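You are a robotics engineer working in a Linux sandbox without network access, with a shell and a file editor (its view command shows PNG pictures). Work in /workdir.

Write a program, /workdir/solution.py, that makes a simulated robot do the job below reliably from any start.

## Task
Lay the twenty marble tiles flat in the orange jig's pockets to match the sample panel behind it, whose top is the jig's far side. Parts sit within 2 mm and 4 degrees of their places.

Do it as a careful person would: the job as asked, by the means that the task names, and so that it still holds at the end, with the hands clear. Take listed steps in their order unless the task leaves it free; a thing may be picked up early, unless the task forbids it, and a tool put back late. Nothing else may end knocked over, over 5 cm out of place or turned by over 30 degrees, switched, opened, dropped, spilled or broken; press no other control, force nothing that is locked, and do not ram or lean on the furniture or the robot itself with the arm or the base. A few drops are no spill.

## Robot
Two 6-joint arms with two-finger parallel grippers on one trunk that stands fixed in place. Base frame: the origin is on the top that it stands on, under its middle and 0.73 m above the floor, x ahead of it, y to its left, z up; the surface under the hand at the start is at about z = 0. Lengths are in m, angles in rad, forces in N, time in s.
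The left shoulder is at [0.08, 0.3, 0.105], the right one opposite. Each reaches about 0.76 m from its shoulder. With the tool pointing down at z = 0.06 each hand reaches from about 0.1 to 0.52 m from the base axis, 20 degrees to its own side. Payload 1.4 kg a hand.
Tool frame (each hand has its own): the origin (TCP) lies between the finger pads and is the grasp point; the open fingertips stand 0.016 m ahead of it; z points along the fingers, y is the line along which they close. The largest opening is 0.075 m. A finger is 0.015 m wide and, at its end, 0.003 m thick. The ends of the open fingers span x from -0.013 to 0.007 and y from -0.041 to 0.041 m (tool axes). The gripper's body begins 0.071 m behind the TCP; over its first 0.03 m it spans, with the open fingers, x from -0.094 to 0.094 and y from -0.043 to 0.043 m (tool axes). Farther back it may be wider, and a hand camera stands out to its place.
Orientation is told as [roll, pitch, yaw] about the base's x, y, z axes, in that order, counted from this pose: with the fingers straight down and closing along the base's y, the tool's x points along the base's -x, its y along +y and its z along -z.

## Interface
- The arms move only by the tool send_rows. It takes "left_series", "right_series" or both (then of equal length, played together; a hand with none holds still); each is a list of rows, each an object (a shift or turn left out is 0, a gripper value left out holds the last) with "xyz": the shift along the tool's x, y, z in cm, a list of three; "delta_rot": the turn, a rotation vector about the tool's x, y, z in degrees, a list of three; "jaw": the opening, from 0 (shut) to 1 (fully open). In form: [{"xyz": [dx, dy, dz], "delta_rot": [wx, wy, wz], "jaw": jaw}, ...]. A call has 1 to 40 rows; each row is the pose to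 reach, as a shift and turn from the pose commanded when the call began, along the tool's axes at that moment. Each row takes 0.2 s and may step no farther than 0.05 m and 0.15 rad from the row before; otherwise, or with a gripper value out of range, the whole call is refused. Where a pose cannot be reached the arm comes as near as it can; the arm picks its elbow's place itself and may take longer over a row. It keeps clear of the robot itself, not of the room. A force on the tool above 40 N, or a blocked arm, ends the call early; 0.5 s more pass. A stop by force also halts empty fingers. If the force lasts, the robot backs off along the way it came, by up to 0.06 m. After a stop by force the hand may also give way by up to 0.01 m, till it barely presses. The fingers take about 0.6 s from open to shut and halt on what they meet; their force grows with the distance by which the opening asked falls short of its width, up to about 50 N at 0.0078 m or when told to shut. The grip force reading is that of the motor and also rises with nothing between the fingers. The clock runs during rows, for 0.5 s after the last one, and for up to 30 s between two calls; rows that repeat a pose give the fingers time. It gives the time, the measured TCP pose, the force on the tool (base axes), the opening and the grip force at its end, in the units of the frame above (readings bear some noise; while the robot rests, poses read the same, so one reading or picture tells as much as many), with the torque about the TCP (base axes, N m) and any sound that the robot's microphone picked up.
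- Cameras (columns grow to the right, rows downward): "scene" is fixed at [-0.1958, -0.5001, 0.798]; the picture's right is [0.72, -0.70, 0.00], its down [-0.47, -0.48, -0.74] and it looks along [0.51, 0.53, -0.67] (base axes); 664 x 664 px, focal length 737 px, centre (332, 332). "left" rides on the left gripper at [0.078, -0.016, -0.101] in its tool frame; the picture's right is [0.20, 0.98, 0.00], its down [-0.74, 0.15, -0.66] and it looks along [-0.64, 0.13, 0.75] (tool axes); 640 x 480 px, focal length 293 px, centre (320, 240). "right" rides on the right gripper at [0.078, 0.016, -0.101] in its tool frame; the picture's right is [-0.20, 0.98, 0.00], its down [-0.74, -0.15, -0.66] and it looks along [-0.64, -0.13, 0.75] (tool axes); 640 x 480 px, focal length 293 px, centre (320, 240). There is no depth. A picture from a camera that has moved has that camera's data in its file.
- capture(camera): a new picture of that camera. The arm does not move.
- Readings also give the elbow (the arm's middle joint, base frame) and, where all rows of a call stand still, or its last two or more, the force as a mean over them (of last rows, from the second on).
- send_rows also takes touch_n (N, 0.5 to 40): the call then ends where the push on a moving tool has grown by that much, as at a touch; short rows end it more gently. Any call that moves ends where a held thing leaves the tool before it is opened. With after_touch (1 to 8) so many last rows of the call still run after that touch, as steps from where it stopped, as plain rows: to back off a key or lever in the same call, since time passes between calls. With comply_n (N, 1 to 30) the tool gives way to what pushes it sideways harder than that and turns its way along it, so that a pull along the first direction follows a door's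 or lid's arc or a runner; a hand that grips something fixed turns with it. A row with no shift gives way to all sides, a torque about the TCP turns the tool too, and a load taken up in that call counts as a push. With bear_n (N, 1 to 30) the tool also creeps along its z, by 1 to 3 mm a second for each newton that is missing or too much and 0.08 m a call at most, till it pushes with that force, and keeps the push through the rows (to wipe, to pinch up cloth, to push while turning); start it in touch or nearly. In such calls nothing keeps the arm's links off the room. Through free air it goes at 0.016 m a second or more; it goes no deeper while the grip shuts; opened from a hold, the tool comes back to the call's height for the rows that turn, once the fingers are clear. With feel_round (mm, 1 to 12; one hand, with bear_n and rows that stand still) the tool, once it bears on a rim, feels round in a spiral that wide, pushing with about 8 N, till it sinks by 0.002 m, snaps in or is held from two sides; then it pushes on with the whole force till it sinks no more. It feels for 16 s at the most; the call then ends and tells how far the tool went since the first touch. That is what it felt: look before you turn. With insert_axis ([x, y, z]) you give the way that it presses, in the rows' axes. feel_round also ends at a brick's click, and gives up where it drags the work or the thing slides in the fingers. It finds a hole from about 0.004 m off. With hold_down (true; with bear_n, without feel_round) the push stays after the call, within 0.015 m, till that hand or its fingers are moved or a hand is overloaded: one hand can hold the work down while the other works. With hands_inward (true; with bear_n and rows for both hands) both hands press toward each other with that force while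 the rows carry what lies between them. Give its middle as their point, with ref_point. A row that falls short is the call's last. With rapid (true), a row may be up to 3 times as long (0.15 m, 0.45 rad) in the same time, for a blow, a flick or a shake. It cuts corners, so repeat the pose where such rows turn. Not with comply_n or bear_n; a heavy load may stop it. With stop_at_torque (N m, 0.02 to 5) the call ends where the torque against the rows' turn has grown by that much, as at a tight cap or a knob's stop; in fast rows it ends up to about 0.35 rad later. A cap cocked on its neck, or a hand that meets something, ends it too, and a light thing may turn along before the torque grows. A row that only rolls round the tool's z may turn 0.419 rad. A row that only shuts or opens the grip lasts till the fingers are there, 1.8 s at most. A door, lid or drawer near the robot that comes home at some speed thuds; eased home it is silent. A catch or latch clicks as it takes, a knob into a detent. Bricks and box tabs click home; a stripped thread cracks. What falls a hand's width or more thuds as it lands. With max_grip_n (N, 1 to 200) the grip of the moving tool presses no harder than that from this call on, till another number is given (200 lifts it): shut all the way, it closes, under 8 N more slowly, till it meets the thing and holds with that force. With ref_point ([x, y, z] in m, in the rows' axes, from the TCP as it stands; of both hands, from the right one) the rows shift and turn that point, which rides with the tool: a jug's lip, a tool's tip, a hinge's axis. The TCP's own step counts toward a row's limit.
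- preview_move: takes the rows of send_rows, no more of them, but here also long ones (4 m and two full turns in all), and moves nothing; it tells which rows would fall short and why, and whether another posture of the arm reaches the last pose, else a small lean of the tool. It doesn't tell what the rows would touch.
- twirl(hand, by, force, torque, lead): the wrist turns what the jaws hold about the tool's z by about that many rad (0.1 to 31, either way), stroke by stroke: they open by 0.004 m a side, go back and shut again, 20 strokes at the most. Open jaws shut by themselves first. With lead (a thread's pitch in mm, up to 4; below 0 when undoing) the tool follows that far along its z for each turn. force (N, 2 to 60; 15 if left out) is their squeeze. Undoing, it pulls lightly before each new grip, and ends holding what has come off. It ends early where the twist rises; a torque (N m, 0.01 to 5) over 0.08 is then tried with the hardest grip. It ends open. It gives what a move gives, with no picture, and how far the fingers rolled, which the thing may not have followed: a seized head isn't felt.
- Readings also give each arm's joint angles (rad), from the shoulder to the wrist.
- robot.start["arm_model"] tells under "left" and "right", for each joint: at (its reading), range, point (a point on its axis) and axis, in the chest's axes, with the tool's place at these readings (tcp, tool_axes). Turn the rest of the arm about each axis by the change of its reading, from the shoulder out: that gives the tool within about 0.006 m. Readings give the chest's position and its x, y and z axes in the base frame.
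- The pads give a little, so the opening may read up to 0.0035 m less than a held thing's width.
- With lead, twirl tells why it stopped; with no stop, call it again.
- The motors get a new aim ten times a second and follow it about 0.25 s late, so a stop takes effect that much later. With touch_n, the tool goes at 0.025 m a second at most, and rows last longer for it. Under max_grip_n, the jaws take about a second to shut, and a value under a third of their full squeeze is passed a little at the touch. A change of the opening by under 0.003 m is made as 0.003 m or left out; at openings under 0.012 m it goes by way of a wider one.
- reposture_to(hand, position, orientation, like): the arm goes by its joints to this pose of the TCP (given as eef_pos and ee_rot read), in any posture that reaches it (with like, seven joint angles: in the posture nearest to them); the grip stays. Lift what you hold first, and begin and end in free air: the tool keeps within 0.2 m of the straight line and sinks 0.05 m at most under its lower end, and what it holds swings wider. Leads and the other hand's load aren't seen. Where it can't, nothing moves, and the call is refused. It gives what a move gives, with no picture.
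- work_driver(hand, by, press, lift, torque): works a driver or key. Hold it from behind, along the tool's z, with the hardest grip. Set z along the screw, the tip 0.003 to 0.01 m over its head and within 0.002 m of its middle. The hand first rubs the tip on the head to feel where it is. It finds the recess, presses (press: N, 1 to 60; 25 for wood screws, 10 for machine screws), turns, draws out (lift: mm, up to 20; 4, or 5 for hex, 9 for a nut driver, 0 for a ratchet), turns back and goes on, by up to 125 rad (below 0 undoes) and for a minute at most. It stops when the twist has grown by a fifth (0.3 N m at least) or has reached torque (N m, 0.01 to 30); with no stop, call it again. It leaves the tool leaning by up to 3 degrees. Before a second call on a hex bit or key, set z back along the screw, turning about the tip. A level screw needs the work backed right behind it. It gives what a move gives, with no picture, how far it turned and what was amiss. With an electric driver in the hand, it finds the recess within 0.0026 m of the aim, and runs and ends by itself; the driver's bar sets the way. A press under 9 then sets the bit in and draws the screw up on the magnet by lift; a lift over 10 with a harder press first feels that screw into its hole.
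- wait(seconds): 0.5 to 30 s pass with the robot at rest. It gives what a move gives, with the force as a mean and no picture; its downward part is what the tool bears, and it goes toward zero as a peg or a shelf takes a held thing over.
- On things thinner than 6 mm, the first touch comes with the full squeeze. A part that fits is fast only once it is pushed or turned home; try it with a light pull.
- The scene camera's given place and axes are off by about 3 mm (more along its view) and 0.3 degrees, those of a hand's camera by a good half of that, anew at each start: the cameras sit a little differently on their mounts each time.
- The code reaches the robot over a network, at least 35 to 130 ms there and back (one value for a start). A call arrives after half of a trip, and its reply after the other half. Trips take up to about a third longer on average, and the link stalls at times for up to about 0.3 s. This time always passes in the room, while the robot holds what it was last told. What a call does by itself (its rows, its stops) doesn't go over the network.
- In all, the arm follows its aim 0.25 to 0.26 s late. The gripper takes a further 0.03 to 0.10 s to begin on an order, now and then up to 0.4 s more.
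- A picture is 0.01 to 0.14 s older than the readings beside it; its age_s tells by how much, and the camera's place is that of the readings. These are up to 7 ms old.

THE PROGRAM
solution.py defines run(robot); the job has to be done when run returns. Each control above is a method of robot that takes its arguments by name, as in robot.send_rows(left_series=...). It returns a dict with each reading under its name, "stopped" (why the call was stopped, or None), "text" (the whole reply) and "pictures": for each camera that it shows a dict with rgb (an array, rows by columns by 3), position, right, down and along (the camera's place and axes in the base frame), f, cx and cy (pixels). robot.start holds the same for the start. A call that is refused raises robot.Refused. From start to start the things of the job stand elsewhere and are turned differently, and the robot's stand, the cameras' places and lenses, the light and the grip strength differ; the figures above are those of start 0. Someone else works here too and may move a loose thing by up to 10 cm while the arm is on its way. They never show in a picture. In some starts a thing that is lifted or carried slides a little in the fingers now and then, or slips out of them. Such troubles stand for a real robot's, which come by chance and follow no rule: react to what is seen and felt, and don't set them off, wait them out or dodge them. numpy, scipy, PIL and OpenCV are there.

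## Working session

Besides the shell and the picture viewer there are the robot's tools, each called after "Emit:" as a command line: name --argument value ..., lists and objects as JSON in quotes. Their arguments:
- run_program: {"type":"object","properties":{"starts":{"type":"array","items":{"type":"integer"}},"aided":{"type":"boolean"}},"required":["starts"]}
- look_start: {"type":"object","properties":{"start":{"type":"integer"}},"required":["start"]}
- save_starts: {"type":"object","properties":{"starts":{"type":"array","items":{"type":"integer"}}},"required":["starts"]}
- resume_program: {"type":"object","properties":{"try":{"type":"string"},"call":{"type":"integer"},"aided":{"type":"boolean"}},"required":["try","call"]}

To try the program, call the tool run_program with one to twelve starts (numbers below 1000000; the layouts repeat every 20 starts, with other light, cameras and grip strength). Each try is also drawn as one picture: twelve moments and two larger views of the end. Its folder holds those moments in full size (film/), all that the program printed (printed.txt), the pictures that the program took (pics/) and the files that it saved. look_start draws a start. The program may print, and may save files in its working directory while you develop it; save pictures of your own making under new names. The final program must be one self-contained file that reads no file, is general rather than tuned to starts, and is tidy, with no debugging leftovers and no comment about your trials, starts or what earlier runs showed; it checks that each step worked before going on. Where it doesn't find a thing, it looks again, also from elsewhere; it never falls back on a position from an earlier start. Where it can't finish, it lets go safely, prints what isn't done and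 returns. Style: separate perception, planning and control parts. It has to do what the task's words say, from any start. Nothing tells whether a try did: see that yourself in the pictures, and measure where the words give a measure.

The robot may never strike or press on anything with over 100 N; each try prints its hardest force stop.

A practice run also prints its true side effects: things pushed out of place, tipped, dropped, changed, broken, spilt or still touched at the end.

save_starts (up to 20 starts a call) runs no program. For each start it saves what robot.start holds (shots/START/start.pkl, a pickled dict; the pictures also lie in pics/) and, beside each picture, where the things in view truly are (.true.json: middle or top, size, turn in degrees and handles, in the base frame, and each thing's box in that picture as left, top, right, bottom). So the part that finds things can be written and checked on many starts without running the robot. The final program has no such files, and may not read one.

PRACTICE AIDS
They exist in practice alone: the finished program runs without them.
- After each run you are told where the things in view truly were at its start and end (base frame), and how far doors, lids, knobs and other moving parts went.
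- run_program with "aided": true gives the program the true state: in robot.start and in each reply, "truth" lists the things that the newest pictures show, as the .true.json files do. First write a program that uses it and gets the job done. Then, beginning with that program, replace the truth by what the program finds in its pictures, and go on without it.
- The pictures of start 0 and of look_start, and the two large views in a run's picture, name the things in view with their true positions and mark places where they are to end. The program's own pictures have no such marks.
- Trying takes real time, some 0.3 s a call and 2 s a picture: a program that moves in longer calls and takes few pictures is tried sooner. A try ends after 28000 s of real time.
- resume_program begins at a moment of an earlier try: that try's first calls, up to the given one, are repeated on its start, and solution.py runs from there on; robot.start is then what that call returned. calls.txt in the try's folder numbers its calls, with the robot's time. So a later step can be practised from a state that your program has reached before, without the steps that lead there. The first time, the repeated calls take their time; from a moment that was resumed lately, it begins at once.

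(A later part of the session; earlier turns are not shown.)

```bash
cd /workdir && cat parts/e_plan.py
```

```text
# ======================================================================================
# Planning
# ======================================================================================

POCKET_DEPTH = 3.6 * MM
FINGER_ROOM = 7 * MM
RAKE_OPENING, RAKE_DEPTH, DRAG_LENGTH = 12 * MM, 10 * MM, 60 * MM
RELAY_COST, DRAG_COST, HOPELESS = 5.0, 14.0, 45.0
QUARTER_TURNS = np.arange(4) * np.pi / 2
SMALL_TILTS, ALL_TILTS = np.arange(-20, 21, 5) * DEG, np.arange(-45, 46, 5) * DEG

Move = namedtuple("Move", "side tile grasp pocket by_rim")
Drag = namedtuple("Drag", "side tile rake shift")


def tool_poses(tile, yaws, tilts, depths):
    """Tool poses in a tile's frame, by yaw and tilt, with the fingertips so deep under its top."""
    rotation = turn_z(yaws[:, None]) @ turn_y(tilts) @ TOOL_DOWN
    return make_pose(rotation, np.multiply.outer(tile.half[2] - depths, [0, 0, 1]) - rotation @ [0, 0, TIP])


def rim_grasps(tile):
    """A tile that goes into the jig is held by its top rim, so that the fingers stay above its neighbours."""
    return tool_poses(tile, QUARTER_TURNS, SMALL_TILTS, POCKET_DEPTH)


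def deep_grasps(tile):
    """Firm grasps for cramped places; the fingers may close a little askew, which turns the tile."""
    yaws = np.add.outer(QUARTER_TURNS, np.array([-10, 0, 10]) * DEG).ravel()
    return tool_poses(tile, yaws, ALL_TILTS, 11 * MM - TIP_HALF_WIDTH * np.abs(np.sin(ALL_TILTS)))


def level_grasps(tile):
    """Grasps that close level on a tile that lies anyhow, by heading and then by place, depth and tilt."""
    axes = [axis for axis, length in zip(tile.pose[:3, :3].T, tile.size) if length > TILE_HEIGHT and abs(axis[2]) < 0.72]
    headings = make_pose(turn_z(np.add.outer([np.arctan2(y, x) for x, y, _ in axes], QUARTER_TURNS[1::2]).ravel()), [*tile.xy, 0])
    tips = list(itertools.product(np.arange(-15, 16, 5) * MM, [0], tile.corners()[:, 2].max() - np.arange(3, 22, 1.5) * MM))
    tools = make_pose(turn_y(SMALL_TILTS[::2]) @ TOOL_DOWN, np.array(tips)[:, None]) @ make_pose(position=(0, 0, -TIP))
    return inverse(tile.pose) @ headings[:, None] @ tools.reshape(-1, 4, 4)


def hold_cost(tile, grasps):
    """The cost of pads that cover little of the tile, meet it off its middle, or can't put it down flat."""
    pad = np.array(list(itertools.product((-4 * MM, 0, 4 * MM), (-1, 1), TIP - np.arange(0.5, 8) * MM)))
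    inside = np.array([tile.distance(apply(tile.pose @ turned, pad * [1, grip_width(tile, turned[0]) / 2 - 5 * MM, 1])) < 0
                       for turned in grasps])
    cover = np.minimum(inside[..., pad[:, 1] < 0].mean(-1), inside[..., pad[:, 1] > 0].mean(-1))
    slant = np.arccos(np.clip(np.abs(grasps[..., tile.half.argmin(), 2]), 0, 1))
    offset = np.linalg.norm(apply(tile.pose @ grasps, [0, 0, TIP])[..., :2] - tile.xy, axis=-1)
    return 3 * penalty(cover, 0.25, 0.9) + (slant / (30 * DEG)) ** 2 + (offset / (10 * MM)) ** 2


def nips(tile):
    """Poses in which the closing fingertips pass just over a laid tile's top."""
    return tool_poses(tile, QUARTER_TURNS, ALL_TILTS, -1.3 * MM - TIP_HALF_WIDTH * np.abs(np.sin(ALL_TILTS)))


def rakes(tile, heading, back):
    """Poses for shifting a tile along this heading, with the fingertips level with its top and so far behind its middle."""
    angles = itertools.product(range(0, 360, 15), (10, 25, 35, 45, 52, 60), range(0, 360, 45))
    poses = make_pose(Rotation.from_euler("ZYZ", list(angles), degrees=True).as_matrix() @ TOOL_DOWN)
    points = finger_points(RAKE_OPENING)
    ahead, aside, up = np.moveaxis(apply(poses, points), -1, 0)
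    low = up < up.min(1, keepdims=True) + 4 * MM
    poses[:, :3, 3] = np.c_[-back - ahead.max(1, where=low, initial=-1), -aside.mean(1, where=low), tile.half[2] - up.min(1)]
    return make_pose(turn_z(heading)) @ poses[points[up.argmin(1), 2] > TIP - MM]


def grip_width(tile, grasp):
    return tile.size[np.abs(grasp[:3, 1]).argmax()]


def penalty(value, least, ample):
    """Nothing for an ample value, rising to two at the least one, and endless below that."""
    return np.where(value < least, np.inf, 2 * np.clip((ample - value) / (ample - least), 0, 1) ** 2)


def cheapest(choices):
    """Of pairs of a cost and a choice, the cheapest choice that isn't hopeless, or None."""
    return min((pair for pair in choices if pair[0] < HOPELESS), key=lambda pair: pair[0], default=(0, None))[1]


def lowest(poses, points):
    return apply(poses, points)[..., 2].min(-1)


def folded_pose(side, swing, radius=0.22, height=0.13):
    """A pose with the arm drawn in and swung to this angle."""
    return make_pose(turn_z(swing), ARM_BASES[side] * [1, 1, 0]) @ make_pose(TOOL_DOWN, (radius, 0, height))


class Planner:
    """Chooses moves, grasps, viewpoints and routes. Costs are endless for what can't be done."""

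    def __init__(self, bench, hands):
        self.bench, self.hands = bench, hands
        self.shunned = []
        self.parking = {side: self.parking_pose(side) for side in SIDES}

    # ---- Costs of poses

    def body_gap(self, side, poses, other):
        """How far the arm stays from the fixtures, the tiles' tops, the mast, itself and the other arm at its pose."""
        arm = arm_spheres(side, poses)
        moving, hand = arm[..., MOVING_SPHERES, :], arm[..., HAND_SPHERES, :]
        gaps = [(box.distance(moving[..., :3]) - moving[..., 3]).min(-1) for box in self.bench.fixtures]
        tops = np.where(over_jig(self.bench.jig, hand[..., :2]), LAID_TOP, TILE_HEIGHT)
        gaps += [sphere_gap(moving, MAST), sphere_gap(hand, arm[..., UPPER_ARM_SPHERES, :]) + 5 * MM,
                 sphere_gap(moving, arm_spheres(other_side(side), other)) - 15 * MM,
                 (hand[..., 2] - hand[..., 3] - tops).min(-1) + 5 * MM]
        return np.min(gaps, axis=0)

    def read_angles(self, side, poses):
        return joint_angles(side, poses) - self.hands[side].calibration.joint_offsets()

    def reach_cost(self, side, poses):
        angles = self.read_angles(side, poses)
        return penalty(joint_margin(angles), 0.04, 0.2) + penalty(base_gap(side, joint_axes(side, angles)[2]), 3 * MM, 18 * MM)

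    def pose_cost(self, side, poses):
        cost = self.reach_cost(side, poses)
        within = np.isfinite(cost)
        if within.any():
            cost[within] += penalty(self.body_gap(side, poses[within], self.parking[other_side(side)]), 5 * MM, 30 * MM)
        for pose in (pose for whose, pose in self.shunned if whose == side):
            cost += 6 * np.exp(-np.sum(((poses - pose)[..., :3, :] / [0.4, 0.4, 0.4, 0.04]) ** 2, axis=(-1, -2)))
        return cost

    def work_cost(self, side, poses, rough=False):
        """The cost of coming straight down to these poses; a rough one heeds the joints alone."""
        cost = self.reach_cost if rough else self.pose_cost
        tilts = np.arccos(np.clip(-poses[..., 2, 2], -1, 1))
        return np.maximum(cost(side, poses), cost(side, raised(poses, 0.03))) + (tilts / (17 * DEG)) ** 2

    def finger_cost(self, tile, grasps):
        """The cost of the open fingers' nearness to other things, for grasps that are grouped by heading."""
        solids = [other for other in self.bench.tiles(tile) if np.linalg.norm(other.xy - tile.xy) < 0.12]
        solids += self.bench.fixtures + jig_boxes(self.bench.jig)
        points = np.array([apply(tile.pose @ turned, finger_points(grip_width(tile, turned[0]) + 2 * FINGER_ROOM))
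                           for turned in grasps])
        return penalty(np.min([box.distance(points).min(-1) for box in solids], axis=0), 0.5 * MM, 5 * MM)

    def grasp_cost(self, tile, grasps):
        """The cost of taking the tile with these grasps, for each side."""
        skew = np.arccos(np.clip(np.abs(grasps[..., :3, 1]).max(-1), 0, 1))
        costs = np.array([self.work_cost(side, tile.pose @ grasps) for side in SIDES])
        return costs + self.finger_cost(tile, grasps) + (skew / (10 * DEG)) ** 2

    def pocket_cost(self, pocket):
        """The cost of laying this pocket's tile, for each side and rim grasp."""
        tile = self.bench.proper_tile(pocket)
        return np.array([self.work_cost(side, tile.alike(tile.pose)[:, None, None] @ rim_grasps(tile)).min(0) for side in SIDES])

    # ---- Moves

    def next_move(self, active):
        """The best move or drag that brings a tile from the bench toward an empty pocket, or None."""
        moves, free = [], [pocket for pocket in self.bench.empty_pockets() if not self.bench.is_covered(pocket)]
        for colour in TILE_SIZES:
            tiles = [tile for tile in self.bench.loose if tile.colour == colour and not tile.is_stray]
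            pockets = [pocket for pocket in free if self.bench.pattern[pocket] == colour]
            if tiles and pockets:
                laying = {pocket: self.pocket_cost(pocket) for pocket in pockets}
                table = [self.moves_of(tile, laying) for tile in tiles]
                chosen = linear_sum_assignment(np.minimum([[cost for cost, _ in row] for row in table], 1e3))
                moves += [table[row][column] for row, column in zip(*chosen)]
        if all(cost > DRAG_COST for cost, _ in moves):
            moves += [self.drag_of(move.tile) for _, move in moves]
        return cheapest((cost + 1.5 * (move.side != active), move) for cost, move in moves if move)

    def moves_of(self, tile, laying):
        """For each pocket, the cost of the best move of this tile toward it, and that move."""
        rim, deep = rim_grasps(tile), deep_grasps(tile)
        by_rim, by_deep = self.grasp_cost(tile, rim), self.grasp_cost(tile, deep)
        moves = []
        for pocket, costs in laying.items():
            relay = RELAY_COST + np.minimum(costs.min((1, 2), keepdims=True), 1) + costs.min()
            ways = (by_rim + costs, rim), (by_deep + relay, deep), (by_rim + relay + 2, rim)
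            cost, grasps = min(ways, key=lambda way: way[0].min())
            side, quarter, tilt = np.unravel_index(cost.argmin(), cost.shape)
            length = np.linalg.norm(tile.xy - self.bench.proper_tile(pocket).xy)
            moves.append((cost.min() + 3 * length ** 2, Move(SIDES[side], tile, grasps[quarter, tilt], pocket, grasps is rim)))
        return moves

    def next_rescue(self):
        """The best move that takes up a stray tile, the upper ones first, or None."""
        moves = []
        for tile in self.bench.strays():
            grasps = level_grasps(tile)
            cost = self.grasp_cost(tile, grasps) + hold_cost(tile, grasps)
            side, heading, best = np.unravel_index(cost.argmin(), cost.shape)
            pockets = [pocket for pocket in self.bench.empty_pockets() + POCKETS if self.bench.pattern[pocket] == tile.colour]
            moves.append((cost.min() - tile.pose[2, 3] / MM, Move(SIDES[side], tile, grasps[heading, best], pockets[0], False)))
        return cheapest(moves)

    def best_nip(self, tile, lengthwise):
        """The best nip along or across a laid tile: its cost, the side and the pose."""
        local = nips(tile)[int(lengthwise)::2].reshape(-1, 4, 4)
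        costs = np.array([self.work_cost(side, tile.pose @ local) for side in SIDES])
        side, best = np.unravel_index(costs.argmin(), costs.shape)
        return costs.min(), SIDES[side], local[best]

    def rake_cost(self, poses, solids):
        """The cost of these poses for each side, given that the fingers sink from there among these solids."""
        costs = np.array([self.work_cost(side, poses) for side in SIDES])
        within = np.isfinite(costs).any(0)
        points = apply(raised(poses[within], -RAKE_DEPTH), finger_points(RAKE_OPENING + FINGER_ROOM))
        costs[:, within] += penalty(np.min([box.distance(points).min(-1) for box in solids], axis=0), 1 * MM, 8 * MM)
        return costs

    def drag_of(self, tile):
        """The cost of the best drag of a tile that is hard to take, to where it is easier, and that drag.

        Fingertips that reach down behind the tile are surer of it than ones that only press on its top.
        """
        if self.grasp_cost(tile, deep_grasps(tile)).min() < DRAG_COST - RELAY_COST:
            return np.inf, None
        solids = self.bench.tiles(tile) + self.bench.fixtures + jig_boxes(self.bench.jig)[1:]
        best = np.inf, None
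        for heading in np.arange(0, 360, 45) * DEG:
            way = turn_z(heading)[:, 0]
            path = tile.pose @ make_pose(position=np.outer(np.linspace(0.15, 1, 8), DRAG_LENGTH * way))
            there, swept = tile.moved_to(path[-1], None), apply(path, probes(tile.size)[2])
            if not self.bench.is_open(there.xy) or any(box.distance(swept).min() < 2 * MM for box in solids):
                continue
            before, after = np.linalg.norm([tile.xy, there.xy] - self.bench.jig[:2, 3], axis=1)
            gain = min(self.grasp_cost(there, deep_grasps(there)).min(), 15) + 60 * (after - before) + 6 * abs(way[0] * way[1])
            for back, doubt in ((np.abs(way) @ tile.half + 4 * MM, 4), (0, 14)):
                local = rakes(tile, heading, back)
                costs = np.maximum(*(self.rake_cost(place @ local, solids) for place in (tile.pose, there.pose)))
                side, chosen = np.unravel_index(costs.argmin(), costs.shape)
                cost = DRAG_COST + (costs.min() + gain + doubt) / 2
                best = min(best, (cost, Drag(SIDES[side], tile, local[chosen], DRAG_LENGTH * way)), key=lambda entry: entry[0])
        return best

    def pocket_place(self, hand, pocket):
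        """The pose in the pocket at which the held tile can best be laid, or None."""
        places = hand.load.alike(pocket_pose(self.bench.jig, pocket))
        poses = places @ inverse(hand.load.pose)
        cost = self.work_cost(hand.side, poses)
        cost[lowest(poses, finger_points(hand.opening)) < LAID_TOP - 8 * MM] = np.inf
        return places[cost.argmin()] if cost.min() < 6 + RELAY_COST else None

    def ground_place(self, hand, pocket):
        """The pose on free ground from which the held tile can best go on to the pocket, or None.

        A tile that is held on its edge is tipped so far that it falls flat.
        """
        spots, room = self.bench.free_spots()
        tips = turn(np.outer([0, -44, 44, -136, 136], hand.load.pose[1, :3]) * DEG)
        tilts = np.arccos(np.clip(-tips[:, 2] @ hand.load.pose[2, :3], -1, 1))
        turns = (turn_z(np.arange(0, 360, 20)[:, None] * DEG) @ tips[tilts <= min(tilts[0], 52 * DEG)]).reshape(-1, 3, 3)
        heights = np.abs(turns[:, 2]) @ hand.load.half
        places = make_pose(turns, spots[:, None] + np.outer(heights, [0, 0, 1])).reshape(-1, 4, 4)
        cost = penalty(room, 35 * MM, 55 * MM) + 8 * np.sum((spots - pocket_pose(self.bench.jig, pocket)[:3, 3]) ** 2, axis=1)
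        cost = np.add.outer(cost, 12 * (turns[:, 2, 2] < 0.99)).ravel()
        laying, rim = np.minimum(self.pocket_cost(pocket), 3 * RELAY_COST), rim_grasps(hand.load)
        for rough in (True, False):
            total = cost + self.work_cost(hand.side, places @ inverse(hand.load.pose), rough)
            places, cost, total = (values[np.isfinite(total)] for values in (places, cost, total))
            if len(places) == 0:
                return None
            level = make_pose(turn_z(yaw_of(places)), places[:, :3, 3])
            picks = np.array([self.work_cost(side, level[:, None, None] @ rim, rough) for side in SIDES])
            total += (picks + laying[:, None]).min((0, 2, 3)).clip(0, 30)
            best = np.argsort(total)[:300]
            places, cost = places[best], cost[best]
        return places[0]

    # ---- Where to stand and look

    def parking_pose(self, side):
        poses = folded_pose(side, OUTWARD[side] * np.arange(70, -21, -10) * DEG)
        gaps = self.body_gap(side, poses, folded_pose(other_side(side), 0.0))
        return poses[np.argmax(np.minimum(gaps, 40 * MM))]

    def viewpoint(self, sides, target, distance, direction=(0, 0, -1), tried=()):
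        """A side and a tool pose whose camera sees the target, along direction and unlike the tried views; or None."""
        yaws, tilts = np.arange(0, 360, 15) * DEG, np.arange(-60, 21, 10) * DEG
        rotations = (turn_z(yaws[:, None]) @ turn_y(tilts) @ TOOL_DOWN).reshape(-1, 3, 3)
        best = np.inf, None
        for side, stretch in itertools.product(sides, (1, 1.25, 1.5)):
            hand = self.hands[side]
            ray = hand.mount[:3, :3] @ turn_x(17 * DEG)[:, 2]
            poses = make_pose(rotations, target - rotations @ (hand.mount[:3, 3] + stretch * distance * ray))
            cost = self.pose_cost(side, poses) + 4 * (1 - rotations @ ray @ direction) + 2 * (stretch - 1)
            cost += penalty(lowest(poses, finger_points(MAX_OPENING)) - self.carry_height(), 0, 20 * MM)
            cost += np.linalg.norm(poses[:, :3, 3] - hand.pose[:3, 3], axis=1)
            for eye in tried:
                cost += 3 * np.exp(-np.sum((apply(poses, hand.mount[:3, 3]) - eye) ** 2, axis=1) / (0.5 * distance) ** 2)
            if cost.min() < best[0]:
                best = cost.min(), (side, poses[cost.argmin()])
        return best[1]

    # ---- Routes

    def carry_height(self):
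        return max([LAID_TOP] + [tile.corners()[:, 2].max() for tile in self.bench.loose]) + 14 * MM

    def hover(self, hand, pose):
        """The pose raised, if need be, till the load and the fingers at any opening clear all tiles."""
        outline = np.concatenate([hand.outline(), finger_points(MAX_OPENING)])
        return raised(pose, max(self.carry_height() - lowest(pose, outline), 0))

    def route(self, hand, goal):
        """Poses that lead to the goal by way of the joints, clear of everything; None if there is no such way."""
        side, outline = hand.side, hand.outline()
        start, end = joint_angles(side, hand.pose), joint_angles(side, goal)
        ways = [[start, end]]
        for radius, height in ((0.3, 0.07), (0.22, 0.1), (0.3, 0.18)):
            def drawn_in(swing, twist):
                return np.r_[joint_angles(side, folded_pose(side, swing, radius, height))[:5], twist]
            ways += [[start, drawn_in(*(start + end)[[0, 5]] / 2), end], [start, drawn_in(*start[[0, 5]]), end],
                     [start, drawn_in(*end[[0, 5]]), end], [start, drawn_in(*start[[0, 5]]), drawn_in(*end[[0, 5]]), end]]
        best = 0.0, None
        for way in ways:
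            poses = joint_axes(side, np.concatenate([np.linspace(a, b, 30) for a, b in zip(way, way[1:])]))[2]
            heights = lowest(poses, outline)
            level = np.linspace(heights[0], heights[-1], len(poses))
            poses = raised(poses, (level if len(way) == 2 else np.maximum(level, heights)) - heights)
            angles = self.read_angles(side, poses)
            gaps = np.min([self.body_gap(side, poses, self.hands[other_side(side)].pose),
                           base_gap(side, joint_axes(side, angles)[2]) + 10 * MM, 0.15 * joint_margin(angles) + 18 * MM]
                          + [box.distance(apply(poses, outline)).min(-1) for box in self.bench.fixtures], axis=0)
            wanted = np.clip(min(gaps[0], gaps[-1]) - 2 * MM, -0.02, 0.025)
            if gaps.min() >= wanted:
                return poses
            if gaps.min() > best[0]:
                best = gaps.min(), poses
        return best[1]
```

```bash
cd /workdir && cat parts/g_job.py
```

```text
MOST_STEPS, MOST_SETBACKS, MOST_NIPS = 220, 45, 4


class Job:
    """The work, step by step; each step looks at how it went."""

    def __init__(self, robot):
        self.robot = robot
        self.hands = {side: Hand(robot, side) for side in SIDES}
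        self.bench = self.planner = self.move = self.aim = None
        self.active, self.parked, self.setbacks = "left", set(), 0
        self.fallen, self.mislaid, self.scene_shift = [], [], np.eye(4)

    def attempt(self, action, *arguments):
        """What the action gives, or None after a setback.

        A fallen tile is to be looked for; any other failure counts against the pose that the hand was making for.
        """
        try:
            return action(*arguments)
        except Setback as setback:
            print(f"Setback: {setback}")
            self.setbacks += 1
            if isinstance(setback, Slip):
                self.fallen.append(setback.tile)
            elif self.aim:
                self.planner.shunned.append(self.aim)
            self.aim = None

    # ---- Moving

    def rise(self, hand, extra=0.0):
        if hand.squeezes and not hand.load:
            hand.release(10 * MM)
        goal = raised(self.planner.hover(hand, hand.pose), extra)
        if goal[2, 3] - hand.pose[2, 3] > 6 * MM:
            hand.shift(goal, 8 * MM)

    def follow_route(self, hand, goal, opening=None):
        self.rise(hand)
        route = self.planner.route(hand, goal)
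        if route is None:
            raise Setback(f"the {hand.side} hand has no clear way")
        hand.move(paced(route, 30 * MM), None if hand.load else opening)

    def park(self, *sides):
        for side in sides:
            if side not in self.parked:
                self.follow_route(self.hands[side], self.planner.parking[side], MAX_OPENING)
                self.parked.add(side)

    def park_both(self):
        self.park(self.active, other_side(self.active))

    def travel(self, hand, goal, opening=MAX_OPENING):
        """Brings a hand over the goal, with the other one out of its way."""
        self.aim = hand.side, goal
        self.park(other_side(hand.side))
        self.active = hand.side
        self.parked.discard(hand.side)
        self.follow_route(hand, self.planner.hover(hand, goal), opening)

    # ---- Looking

    def robot_spheres(self, looking=None):
        arms = [arm_spheres(side, hand.pose)[HAND_SPHERES.stop if side == looking else 0:] for side, hand in self.hands.items()]
        return np.concatenate([MAST] + arms)

    def look(self, hand):
        """Takes in a picture from the hand's camera; returns its view and the loose tiles that it measured."""
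        view = hand.view_of(hand.capture())
        view.cover_solids(self.bench.fixtures, self.robot_spheres(hand.side))
        held = hand.load_in_world() if hand.load else None
        if held:
            place_held(view, held, hand.in_base_axes(SLIDE_SPREAD))
        measured = self.bench.study(view, held)
        if measured is None:
            raise Setback(f"the {hand.side} camera's picture doesn't match the jig")
        hand.learn(view, held)
        self.bench.weigh_laid(view, held)
        return view, measured

    def tour(self, action, target, distance, count, sides=SIDES, direction=(0, 0, -1)):
        """Brings a camera to one viewpoint of the target after another, and yields what action(hand) gives there."""
        def visit(hand, pose):
            self.travel(hand, pose)
            return action(hand)

        eyes = []
        for _ in range(count):
            viewpoint = self.planner.viewpoint(sides, target, distance, direction, eyes)
            if viewpoint is None:
                return
            hand, pose = self.hands[viewpoint[0]], viewpoint[1]
            eyes.append(apply(pose, hand.mount[:3, 3]))
            if outcome := self.attempt(visit, hand, pose):
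                yield outcome

    def scene_view(self, reply=None):
        """The scene camera's view, and the spheres round the robot at that time."""
        picture = (reply or self.robot.capture(camera="scene"))["pictures"]["scene"]
        return View(picture, stated_pose(picture), spread(*[1e-6] * 6)), self.robot_spheres()

    def study_scene(self, view, spheres):
        view.pose = self.scene_shift @ view.pose
        view.prior = view.pose, view.covariance
        if self.bench.pattern is None:
            self.bench.pattern = read_panel(view, self.bench.jig)[0]
        view.cover_solids(self.bench.fixtures, spheres)
        self.bench.study(view)

    # ---- Getting to know the bench

    def survey(self):
        scenes, seen = self.seek_jig_in_scene()
        self.set_up(self.seek_jig_by_hand() if seen is None else seen)
        self.attempt(self.park_both)
        scenes.append(self.scene_view())
        doubt = 25 * MM if seen is None else 0.008 * np.linalg.norm(scenes[0][0].eye - seen[:3, 3])
        for side in SIDES[::-1]:
            self.hands[side].calibration.doubt_base(doubt)
            for distance, first in ((0.26, True), (0.2, False)):
                calibrate = functools.partial(self.calibrate, with_mount=first)
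                if not any(self.tour(calibrate, self.bench.jig[:3, 3], distance, 5, [side])):
                    raise Setback(f"the {side} camera can't make out the jig")
        shift = self.anchor_world()
        if seen is not None:
            self.scene_shift = shift
        for scene in scenes:
            self.study_scene(*scene)
        panel, facing = apply(self.bench.jig, PANEL_MIDDLE), self.bench.jig[:3, :3] @ turn_y(30 * DEG)[:, 0]
        if self.bench.pattern is None and not any(self.tour(self.read_sample, panel, 0.32, 6, SIDES, facing)):
            raise Setback("the sample panel can't be read")

    def set_up(self, jig):
        self.bench = Bench(jig)
        self.planner = Planner(self.bench, self.hands)
        self.parked.clear()

    def anchor_world(self):
        """Shifts the jig to where the two hands' views agree that it is; returns that shift."""
        shift = -np.mean([hand.calibration.base_shift for hand in self.hands.values()], axis=0)
        for hand in self.hands.values():
            hand.calibration.shift_world(shift)
        shift = make_pose(position=[*shift, 0])
        self.set_up(shift @ self.bench.jig)
        return shift

    def swing(self, hand, angle, radius):
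        """Draws an arm in to this radius and swings it outward to this angle, high over the bench."""
        start = joint_angles(hand.side, hand.pose)
        drawn_in = joint_angles(hand.side, folded_pose(hand.side, start[0], radius))
        swung = np.r_[OUTWARD[hand.side] * angle, drawn_in[1:]]
        angles = np.r_[np.linspace(start, drawn_in, 20), np.linspace(drawn_in, swung, 20)]
        hand.move(paced(joint_axes(hand.side, angles)[2], 30 * MM))

    def seek_jig_in_scene(self):
        """Views from the scene camera, with the arms ever elsewhere till the jig shows well; and its pose or None."""
        scenes = [self.scene_view(self.robot.start)]
        jig, support = find_jig(scenes[0][0])
        for radius in (0.22, 0.34):
            if support < 0.7:
                for side, hand in self.hands.items():
                    in_the_way = OUTWARD[side] * scenes[0][0].eye[1] > 0.3
                    self.attempt(self.swing, hand, 70 * DEG if in_the_way else 0, radius)
                scenes.append(self.scene_view())
                jig, support = max((jig, support), find_jig(scenes[-1][0]), key=lambda found: found[1])
        return scenes, jig if support > 0.3 else None

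    def seek_jig_by_hand(self):
        for angle, hand in itertools.product((-35 * DEG, -10 * DEG), self.hands.values()):
            self.attempt(self.swing, hand, angle, 0.2)
            view = hand.view_of(hand.capture())
            self.attempt(self.swing, hand, 0, 0.2)
            jig = match_jig(view)
            if jig is not None and align_with_jig(view, jig):
                return jig
        raise Setback("the jig can't be found")

    def calibrate(self, hand, with_mount):
        """Learns where the hand truly is from a view of the empty jig; False if the jig doesn't show."""
        picture = hand.capture()
        if with_mount:
            hand.check_mount(picture)
        view = hand.view_of(picture)
        if not align_with_jig(view, self.bench.jig):
            return False
        hand.learn(view, None)
        return True

    def read_sample(self, hand):
        self.bench.pattern = read_panel(hand.view_of(hand.capture()), self.bench.jig)[0]
        return self.bench.pattern is not None

    # ---- Finding tiles

    def looks_round(self):
        """Looks for loose tiles, ever more thoroughly, and yields after each look."""
        for afresh in (False, True):
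            self.park_both()
            self.bench.bare &= not afresh
            self.study_scene(*self.scene_view())
            yield
            visited = []
            while (spot := self.bench.unseen_spot(visited)) is not None:
                visited.append(spot)
                yield any(self.tour(self.look, spot, 0.22, 2))
            while self.mislaid:
                tile = self.mislaid.pop()
                yield self.bench.lacks(tile.colour) and self.hunt(tile, 0.13)

    def hunt(self, lost, reach):
        """Looks from up to three sides for a tile that was last known near here, however it lies; tells if it was found."""
        known, views, spot = self.bench.tiles(), [], np.r_[lost.xy, TILE_HEIGHT]
        for view, measured in self.tour(self.look, spot, 0.15 + reach, 3):
            new = [tile for tile in measured
                   if tile.colour == lost.colour and not any(same_place(tile, other) for other in known)]
            if any(np.linalg.norm(tile.xy - lost.xy) < reach or not self.bench.lacks(lost.colour) for tile in new):
                return True
            views.append(view)
            stray = find_stray(views, lost.colour, spot, reach, self.bench.jig, self.bench.tiles()) if len(views) > 1 else None
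            if stray and stray.match > 0.14:
                self.bench.add_stray(stray)
                return True
        return False

    def recover(self, hand):
        """Lifts the hand well clear of a tile that has fallen, and finds that tile."""
        lost = self.fallen.pop()
        self.attempt(self.rise, hand, 0.05)
        if not (self.hunt(lost, 0.075) or self.hunt(lost, 0.13)):
            self.mislaid.append(lost)

    def sight(self, hand, tile, must_show=True):
        """The tile as the hand's camera now measures it."""
        for seen in self.look(hand)[1]:
            if seen.colour == tile.colour and same_place(seen, tile):
                seen.pose = max(seen.alike(seen.pose), key=lambda pose: pose[:3, 0] @ tile.pose[:3, 0])
                return seen
        if not must_show and tile in self.bench.loose:
            return tile
        self.bench.strike_off(tile)
        self.mislaid.append(tile)
        raise Setback(f"a {tile.colour} tile isn't where it was")

    # ---- Moving a tile

    def pick(self, move):
        hand, width = self.hands[move.side], grip_width(move.tile, move.grasp)
        self.travel(hand, move.tile.pose @ move.grasp, width + 2 * FINGER_ROOM)
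        tile = self.sight(hand, move.tile)
        goal = tile.pose @ move.grasp
        cost = self.planner.finger_cost(tile, move.grasp[None, None]) + self.planner.work_cost(hand.side, goal[None])
        if not np.isfinite(cost):
            raise Setback(f"there is no room to take a {tile.colour} tile this way")
        hand.settle(raised(goal, 18 * MM), 2.5 * MM, 8 * MM)
        for tries in range(3):
            hand.settle(goal, 2 * MM, 1.5 * MM)
            tile = self.sight(hand, tile, must_show=False)
            goal = tile.pose @ move.grasp
            hand.settle(goal, 1.5 * MM, 0.7 * MM)
            hand.set_opening(0)
            gripped = hand.grips(width) and hand.opening < width + 4.5 * MM
            if gripped and (tries == 2 or hand.miss(goal)[1] < (1.1 if move.by_rim else 3) * MM):
                break
            hand.set_opening(width + 2 * FINGER_ROOM)
            if not gripped:
                raise Setback(f"the fingers didn't get hold of a {tile.colour} tile")
        self.bench.strike_off(tile)
        self.lift(hand, tile, move)

    def rescue(self, move):
        """Takes up a stray tile; should that fail, it has to be found anew."""
        hand, width, goal = self.hands[move.side], grip_width(move.tile, move.grasp), move.tile.pose @ move.grasp
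        self.travel(hand, goal, width + 2 * FINGER_ROOM)
        self.look(hand)
        self.fallen.append(move.tile)
        if move.tile not in self.bench.loose:
            raise Setback(f"a stray {move.tile.colour} tile isn't where it was")
        self.bench.loose.remove(move.tile)
        hand.settle(raised(goal, 22 * MM), 2 * MM, 8 * MM)
        hand.settle(goal, 1.5 * MM, 1 * MM)
        hand.set_opening(0)
        if not hand.grips(width):
            raise Setback(f"the fingers didn't get hold of a stray {move.tile.colour} tile")
        self.fallen.pop()
        self.lift(hand, move.tile, move)

    def lift(self, hand, tile, move):
        hand.take(tile)
        self.move = move
        self.rise(hand)

    def deliver(self, hand):
        """Tries once to lay the held tile; else puts it down where it can be taken better."""
        place = self.planner.pocket_place(hand, self.move.pocket) if self.move.by_rim else None
        self.move = self.move._replace(by_rim=False)
        if place is None:
            self.put_down(hand)
        else:
            self.lay(hand, place)

    def put_down(self, hand):
        place = self.planner.ground_place(hand, self.move.pocket)
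        if place is None:
            self.study_scene(*self.scene_view())
            raise Setback("there is no room to put a tile down")
        self.travel(hand, place @ inverse(hand.load.pose))
        self.look(hand)
        tile = hand.load.moved_to(place, None)
        if any(other.distance(tile.corners()).min() < 8 * MM or same_place(other, tile) for other in self.bench.loose):
            raise Setback("a place on the bench is no longer free")
        hand.settle(raised(place, 4 * MM) @ inverse(hand.load.pose), 3 * MM, 2 * MM)
        hand.shift(raised(place, -0.5 * MM) @ inverse(hand.load.pose), 3 * MM, touching=True)
        tile.pose[:2, 3] = (hand.pose @ hand.load.pose)[:2, 3]
        (self.fallen if self.move.tile.is_stray or place[2, 2] < 0.99 else self.bench.loose).append(tile)
        hand.release(10 * MM)
        self.rise(hand)

    def load_miss(self, hand, goal):
        """How far sideways a new picture has the held tile from this pose."""
        self.look(hand)
        if not hand.load_shows:
            raise Setback("the held tile can't be made out")
        return hand.miss(goal @ inverse(hand.load.pose))[0]

    def line_up(self, hand, place):
        """Holds the tile just over its pocket's ribs, as exactly as the camera can tell."""
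        over = raised(place, RIB_TOP - FLOOR + 3.5 * MM)
        for _ in range(3):
            hand.settle(over @ inverse(hand.load.pose), 0.7 * MM, 1.7 * MM)
            if self.load_miss(hand, over) < 0.9 * MM:
                return

    def ease_in(self, hand, place):
        """Lowers the tile into the pocket, circling ever wider; tells whether it sank between the ribs."""
        goal = raised(place, -1 * MM) @ inverse(hand.load.pose)
        ring, approach = turn_z(np.linspace(0, 2 * np.pi, 9))[:, :, 0], [*paced([hand.pose, goal], 3 * MM), goal]
        for radius in (1.6 * MM, 3 * MM, 4.2 * MM):
            hand.move([*approach, *make_pose(position=radius * ring) @ goal, goal], touching=True)
            if (hand.pose @ hand.load.pose)[2, 3] - place[2, 3] < 4.2 * MM:
                return True
            approach = []
        return False

    def lay(self, hand, place):
        self.travel(hand, place @ inverse(hand.load.pose))
        self.load_miss(hand, place)
        hand.settle(raised(place, TILE_HEIGHT + 6 * MM) @ inverse(hand.load.pose), 1.3 * MM, 4 * MM)
        for _ in range(3):
            self.line_up(hand, place)
            if self.ease_in(hand, place):
                break
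        self.bench.mark_laid(self.move.pocket)
        hand.release(3.8 * MM)
        self.leave_tile(hand)

    def leave_tile(self, hand):
        hand.shift(raised(hand.pose, 12 * MM), 5 * MM)
        hand.shift(raised(hand.pose, 16 * MM), opening=MAX_OPENING)
        self.look(hand)

    # ---- Shifting a tile with the fingertips

    def drag(self, drag):
        """Sets the fingertips down behind a tile, or on it, and slides it along the bench."""
        hand = self.hands[drag.side]
        self.travel(hand, drag.tile.pose @ drag.rake, RAKE_OPENING + 2 * FINGER_ROOM)
        tile = self.sight(hand, drag.tile, must_show=False)
        hand.set_opening(RAKE_OPENING)
        hand.settle(raised(tile.pose @ drag.rake, 5 * MM), 2 * MM, 2 * MM)
        path = tile.pose @ make_pose(position=np.linspace(0, drag.shift, 13))
        sunk = raised(path @ drag.rake, -RAKE_DEPTH)
        hand.move([*paced([hand.pose, sunk[0]], 3 * MM), *sunk], touching=True)
        shifted = tile.moved_to(path[-1], None)
        self.bench.strike_off(tile)
        self.bench.loose.append(shifted)
        self.rise(hand, 10 * MM)
        hand.set_opening(RAKE_OPENING + 2 * FINGER_ROOM)
        if not any(same_place(seen, shifted) for seen in self.look(hand)[1]):
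            raise Setback(f"a {tile.colour} tile isn't where it was to slide")

    def nip_home(self, tile):
        """Closes the fingertips just over the laid tiles; that pushes one that hangs on a rib into its pocket."""
        rise = np.abs((inverse(tile.pose) @ tile.likeliest)[2, :2]) * tile.half[:2]
        lengthwise = not tile.nips[-1] if tile.nips else bool(rise[0] > rise[1] + 0.5 * MM)
        tile.nips.append(lengthwise)
        cost, side, nip = self.planner.best_nip(tile, lengthwise)
        if not np.isfinite(cost):
            raise Setback(f"a {tile.colour} tile in the jig is out of reach")
        hand, width, goal = self.hands[side], grip_width(tile, nip), tile.pose @ nip
        self.travel(hand, goal, width + 2 * FINGER_ROOM)
        for height in (9 * MM, 0):
            self.look(hand)
            hand.settle(raised(goal, height), 0.8 * MM + height / 6, 0.8 * MM + height / 4)
        hand.set_opening(width - 7 * MM)
        hand.set_opening(width + FINGER_ROOM)
        tile.forget()
        self.leave_tile(hand)

    # ---- Checking the laid tiles

    def make_sure(self, tile):
        """Looks at a laid tile from other sides till it is plain how it lies."""
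        views = self.tour(self.look, tile.pose[:3, 3], 0.18, 3)
        while abs(tile.seating) < PLAIN_SEATING and not tile.is_missing and next(views, None):
            pass

    def inspect(self):
        """Judges all laid tiles afresh."""
        for tile in self.bench.laid.values():
            tile.forget()
        list(self.tour(self.look, self.bench.jig[:3, 3], 0.21, 3))
        for tile in self.bench.laid.values():
            self.make_sure(tile)

    def faults(self):
        return [pocket for pocket, tile in self.bench.laid.items()
                if tile.is_missing or tile.seating < (0 if len(tile.nips) < MOST_NIPS else -PLAIN_SEATING)]

    def mend(self, pocket):
        tile = self.bench.laid[pocket]
        self.make_sure(tile)
        if pocket not in self.faults():
            return
        if tile.is_missing:
            self.fallen.append(self.bench.laid.pop(pocket))
        elif len(tile.nips) < MOST_NIPS:
            self.nip_home(tile)
        else:
            self.bench.loose.append(self.bench.laid.pop(pocket).moved_to(tile.likeliest, None))

    # ---- The whole job

    def step(self):
        """Does the next piece of work; False when nothing more can be done."""
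        hand = self.hands[self.active]
        if hand.load:
            self.deliver(hand)
        elif self.fallen:
            self.recover(hand)
        elif move := self.planner.next_rescue():
            self.rescue(move)
        elif self.faults():
            self.mend(self.faults()[0])
        elif not self.bench.empty_pockets():
            self.inspect()
            return bool(self.faults())
        elif (move := self.planner.next_move(self.active)) is None:
            return any(self.planner.next_move(self.active) or self.planner.next_rescue() or self.faults()
                       for _ in self.looks_round())
        elif isinstance(move, Drag):
            self.drag(move)
        else:
            self.pick(move)
        return True

    def work(self):
        self.survey()
        for _ in range(MOST_STEPS):
            if self.setbacks > MOST_SETBACKS or self.attempt(self.step) is False:
                return

    def finish(self):
        """Puts down what is still held and takes both hands out of the way."""
        hand = self.hands[self.active]
        for _ in range(4 if self.planner else 0):
            if hand.load:
                self.attempt(self.put_down, hand)
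            if not hand.load:
                self.attempt(self.park_both)

    def undone(self):
        if self.bench is None or self.bench.pattern is None:
            return ["no tile is laid"]
        return [f"no {self.bench.pattern[pocket]} tile lies flat in the pocket at row {pocket[0] + 1}, column {pocket[1] + 1}"
                for pocket in self.bench.empty_pockets() + self.faults()]


def run(robot):
    job = Job(robot)
    try:
        job.work()
    except Setback as setback:
        print(f"Stopped: {setback}")
    job.finish()
    print("\n".join(f"Not done: {what}" for what in job.undone()) or "All twenty tiles lie in their pockets.")
```

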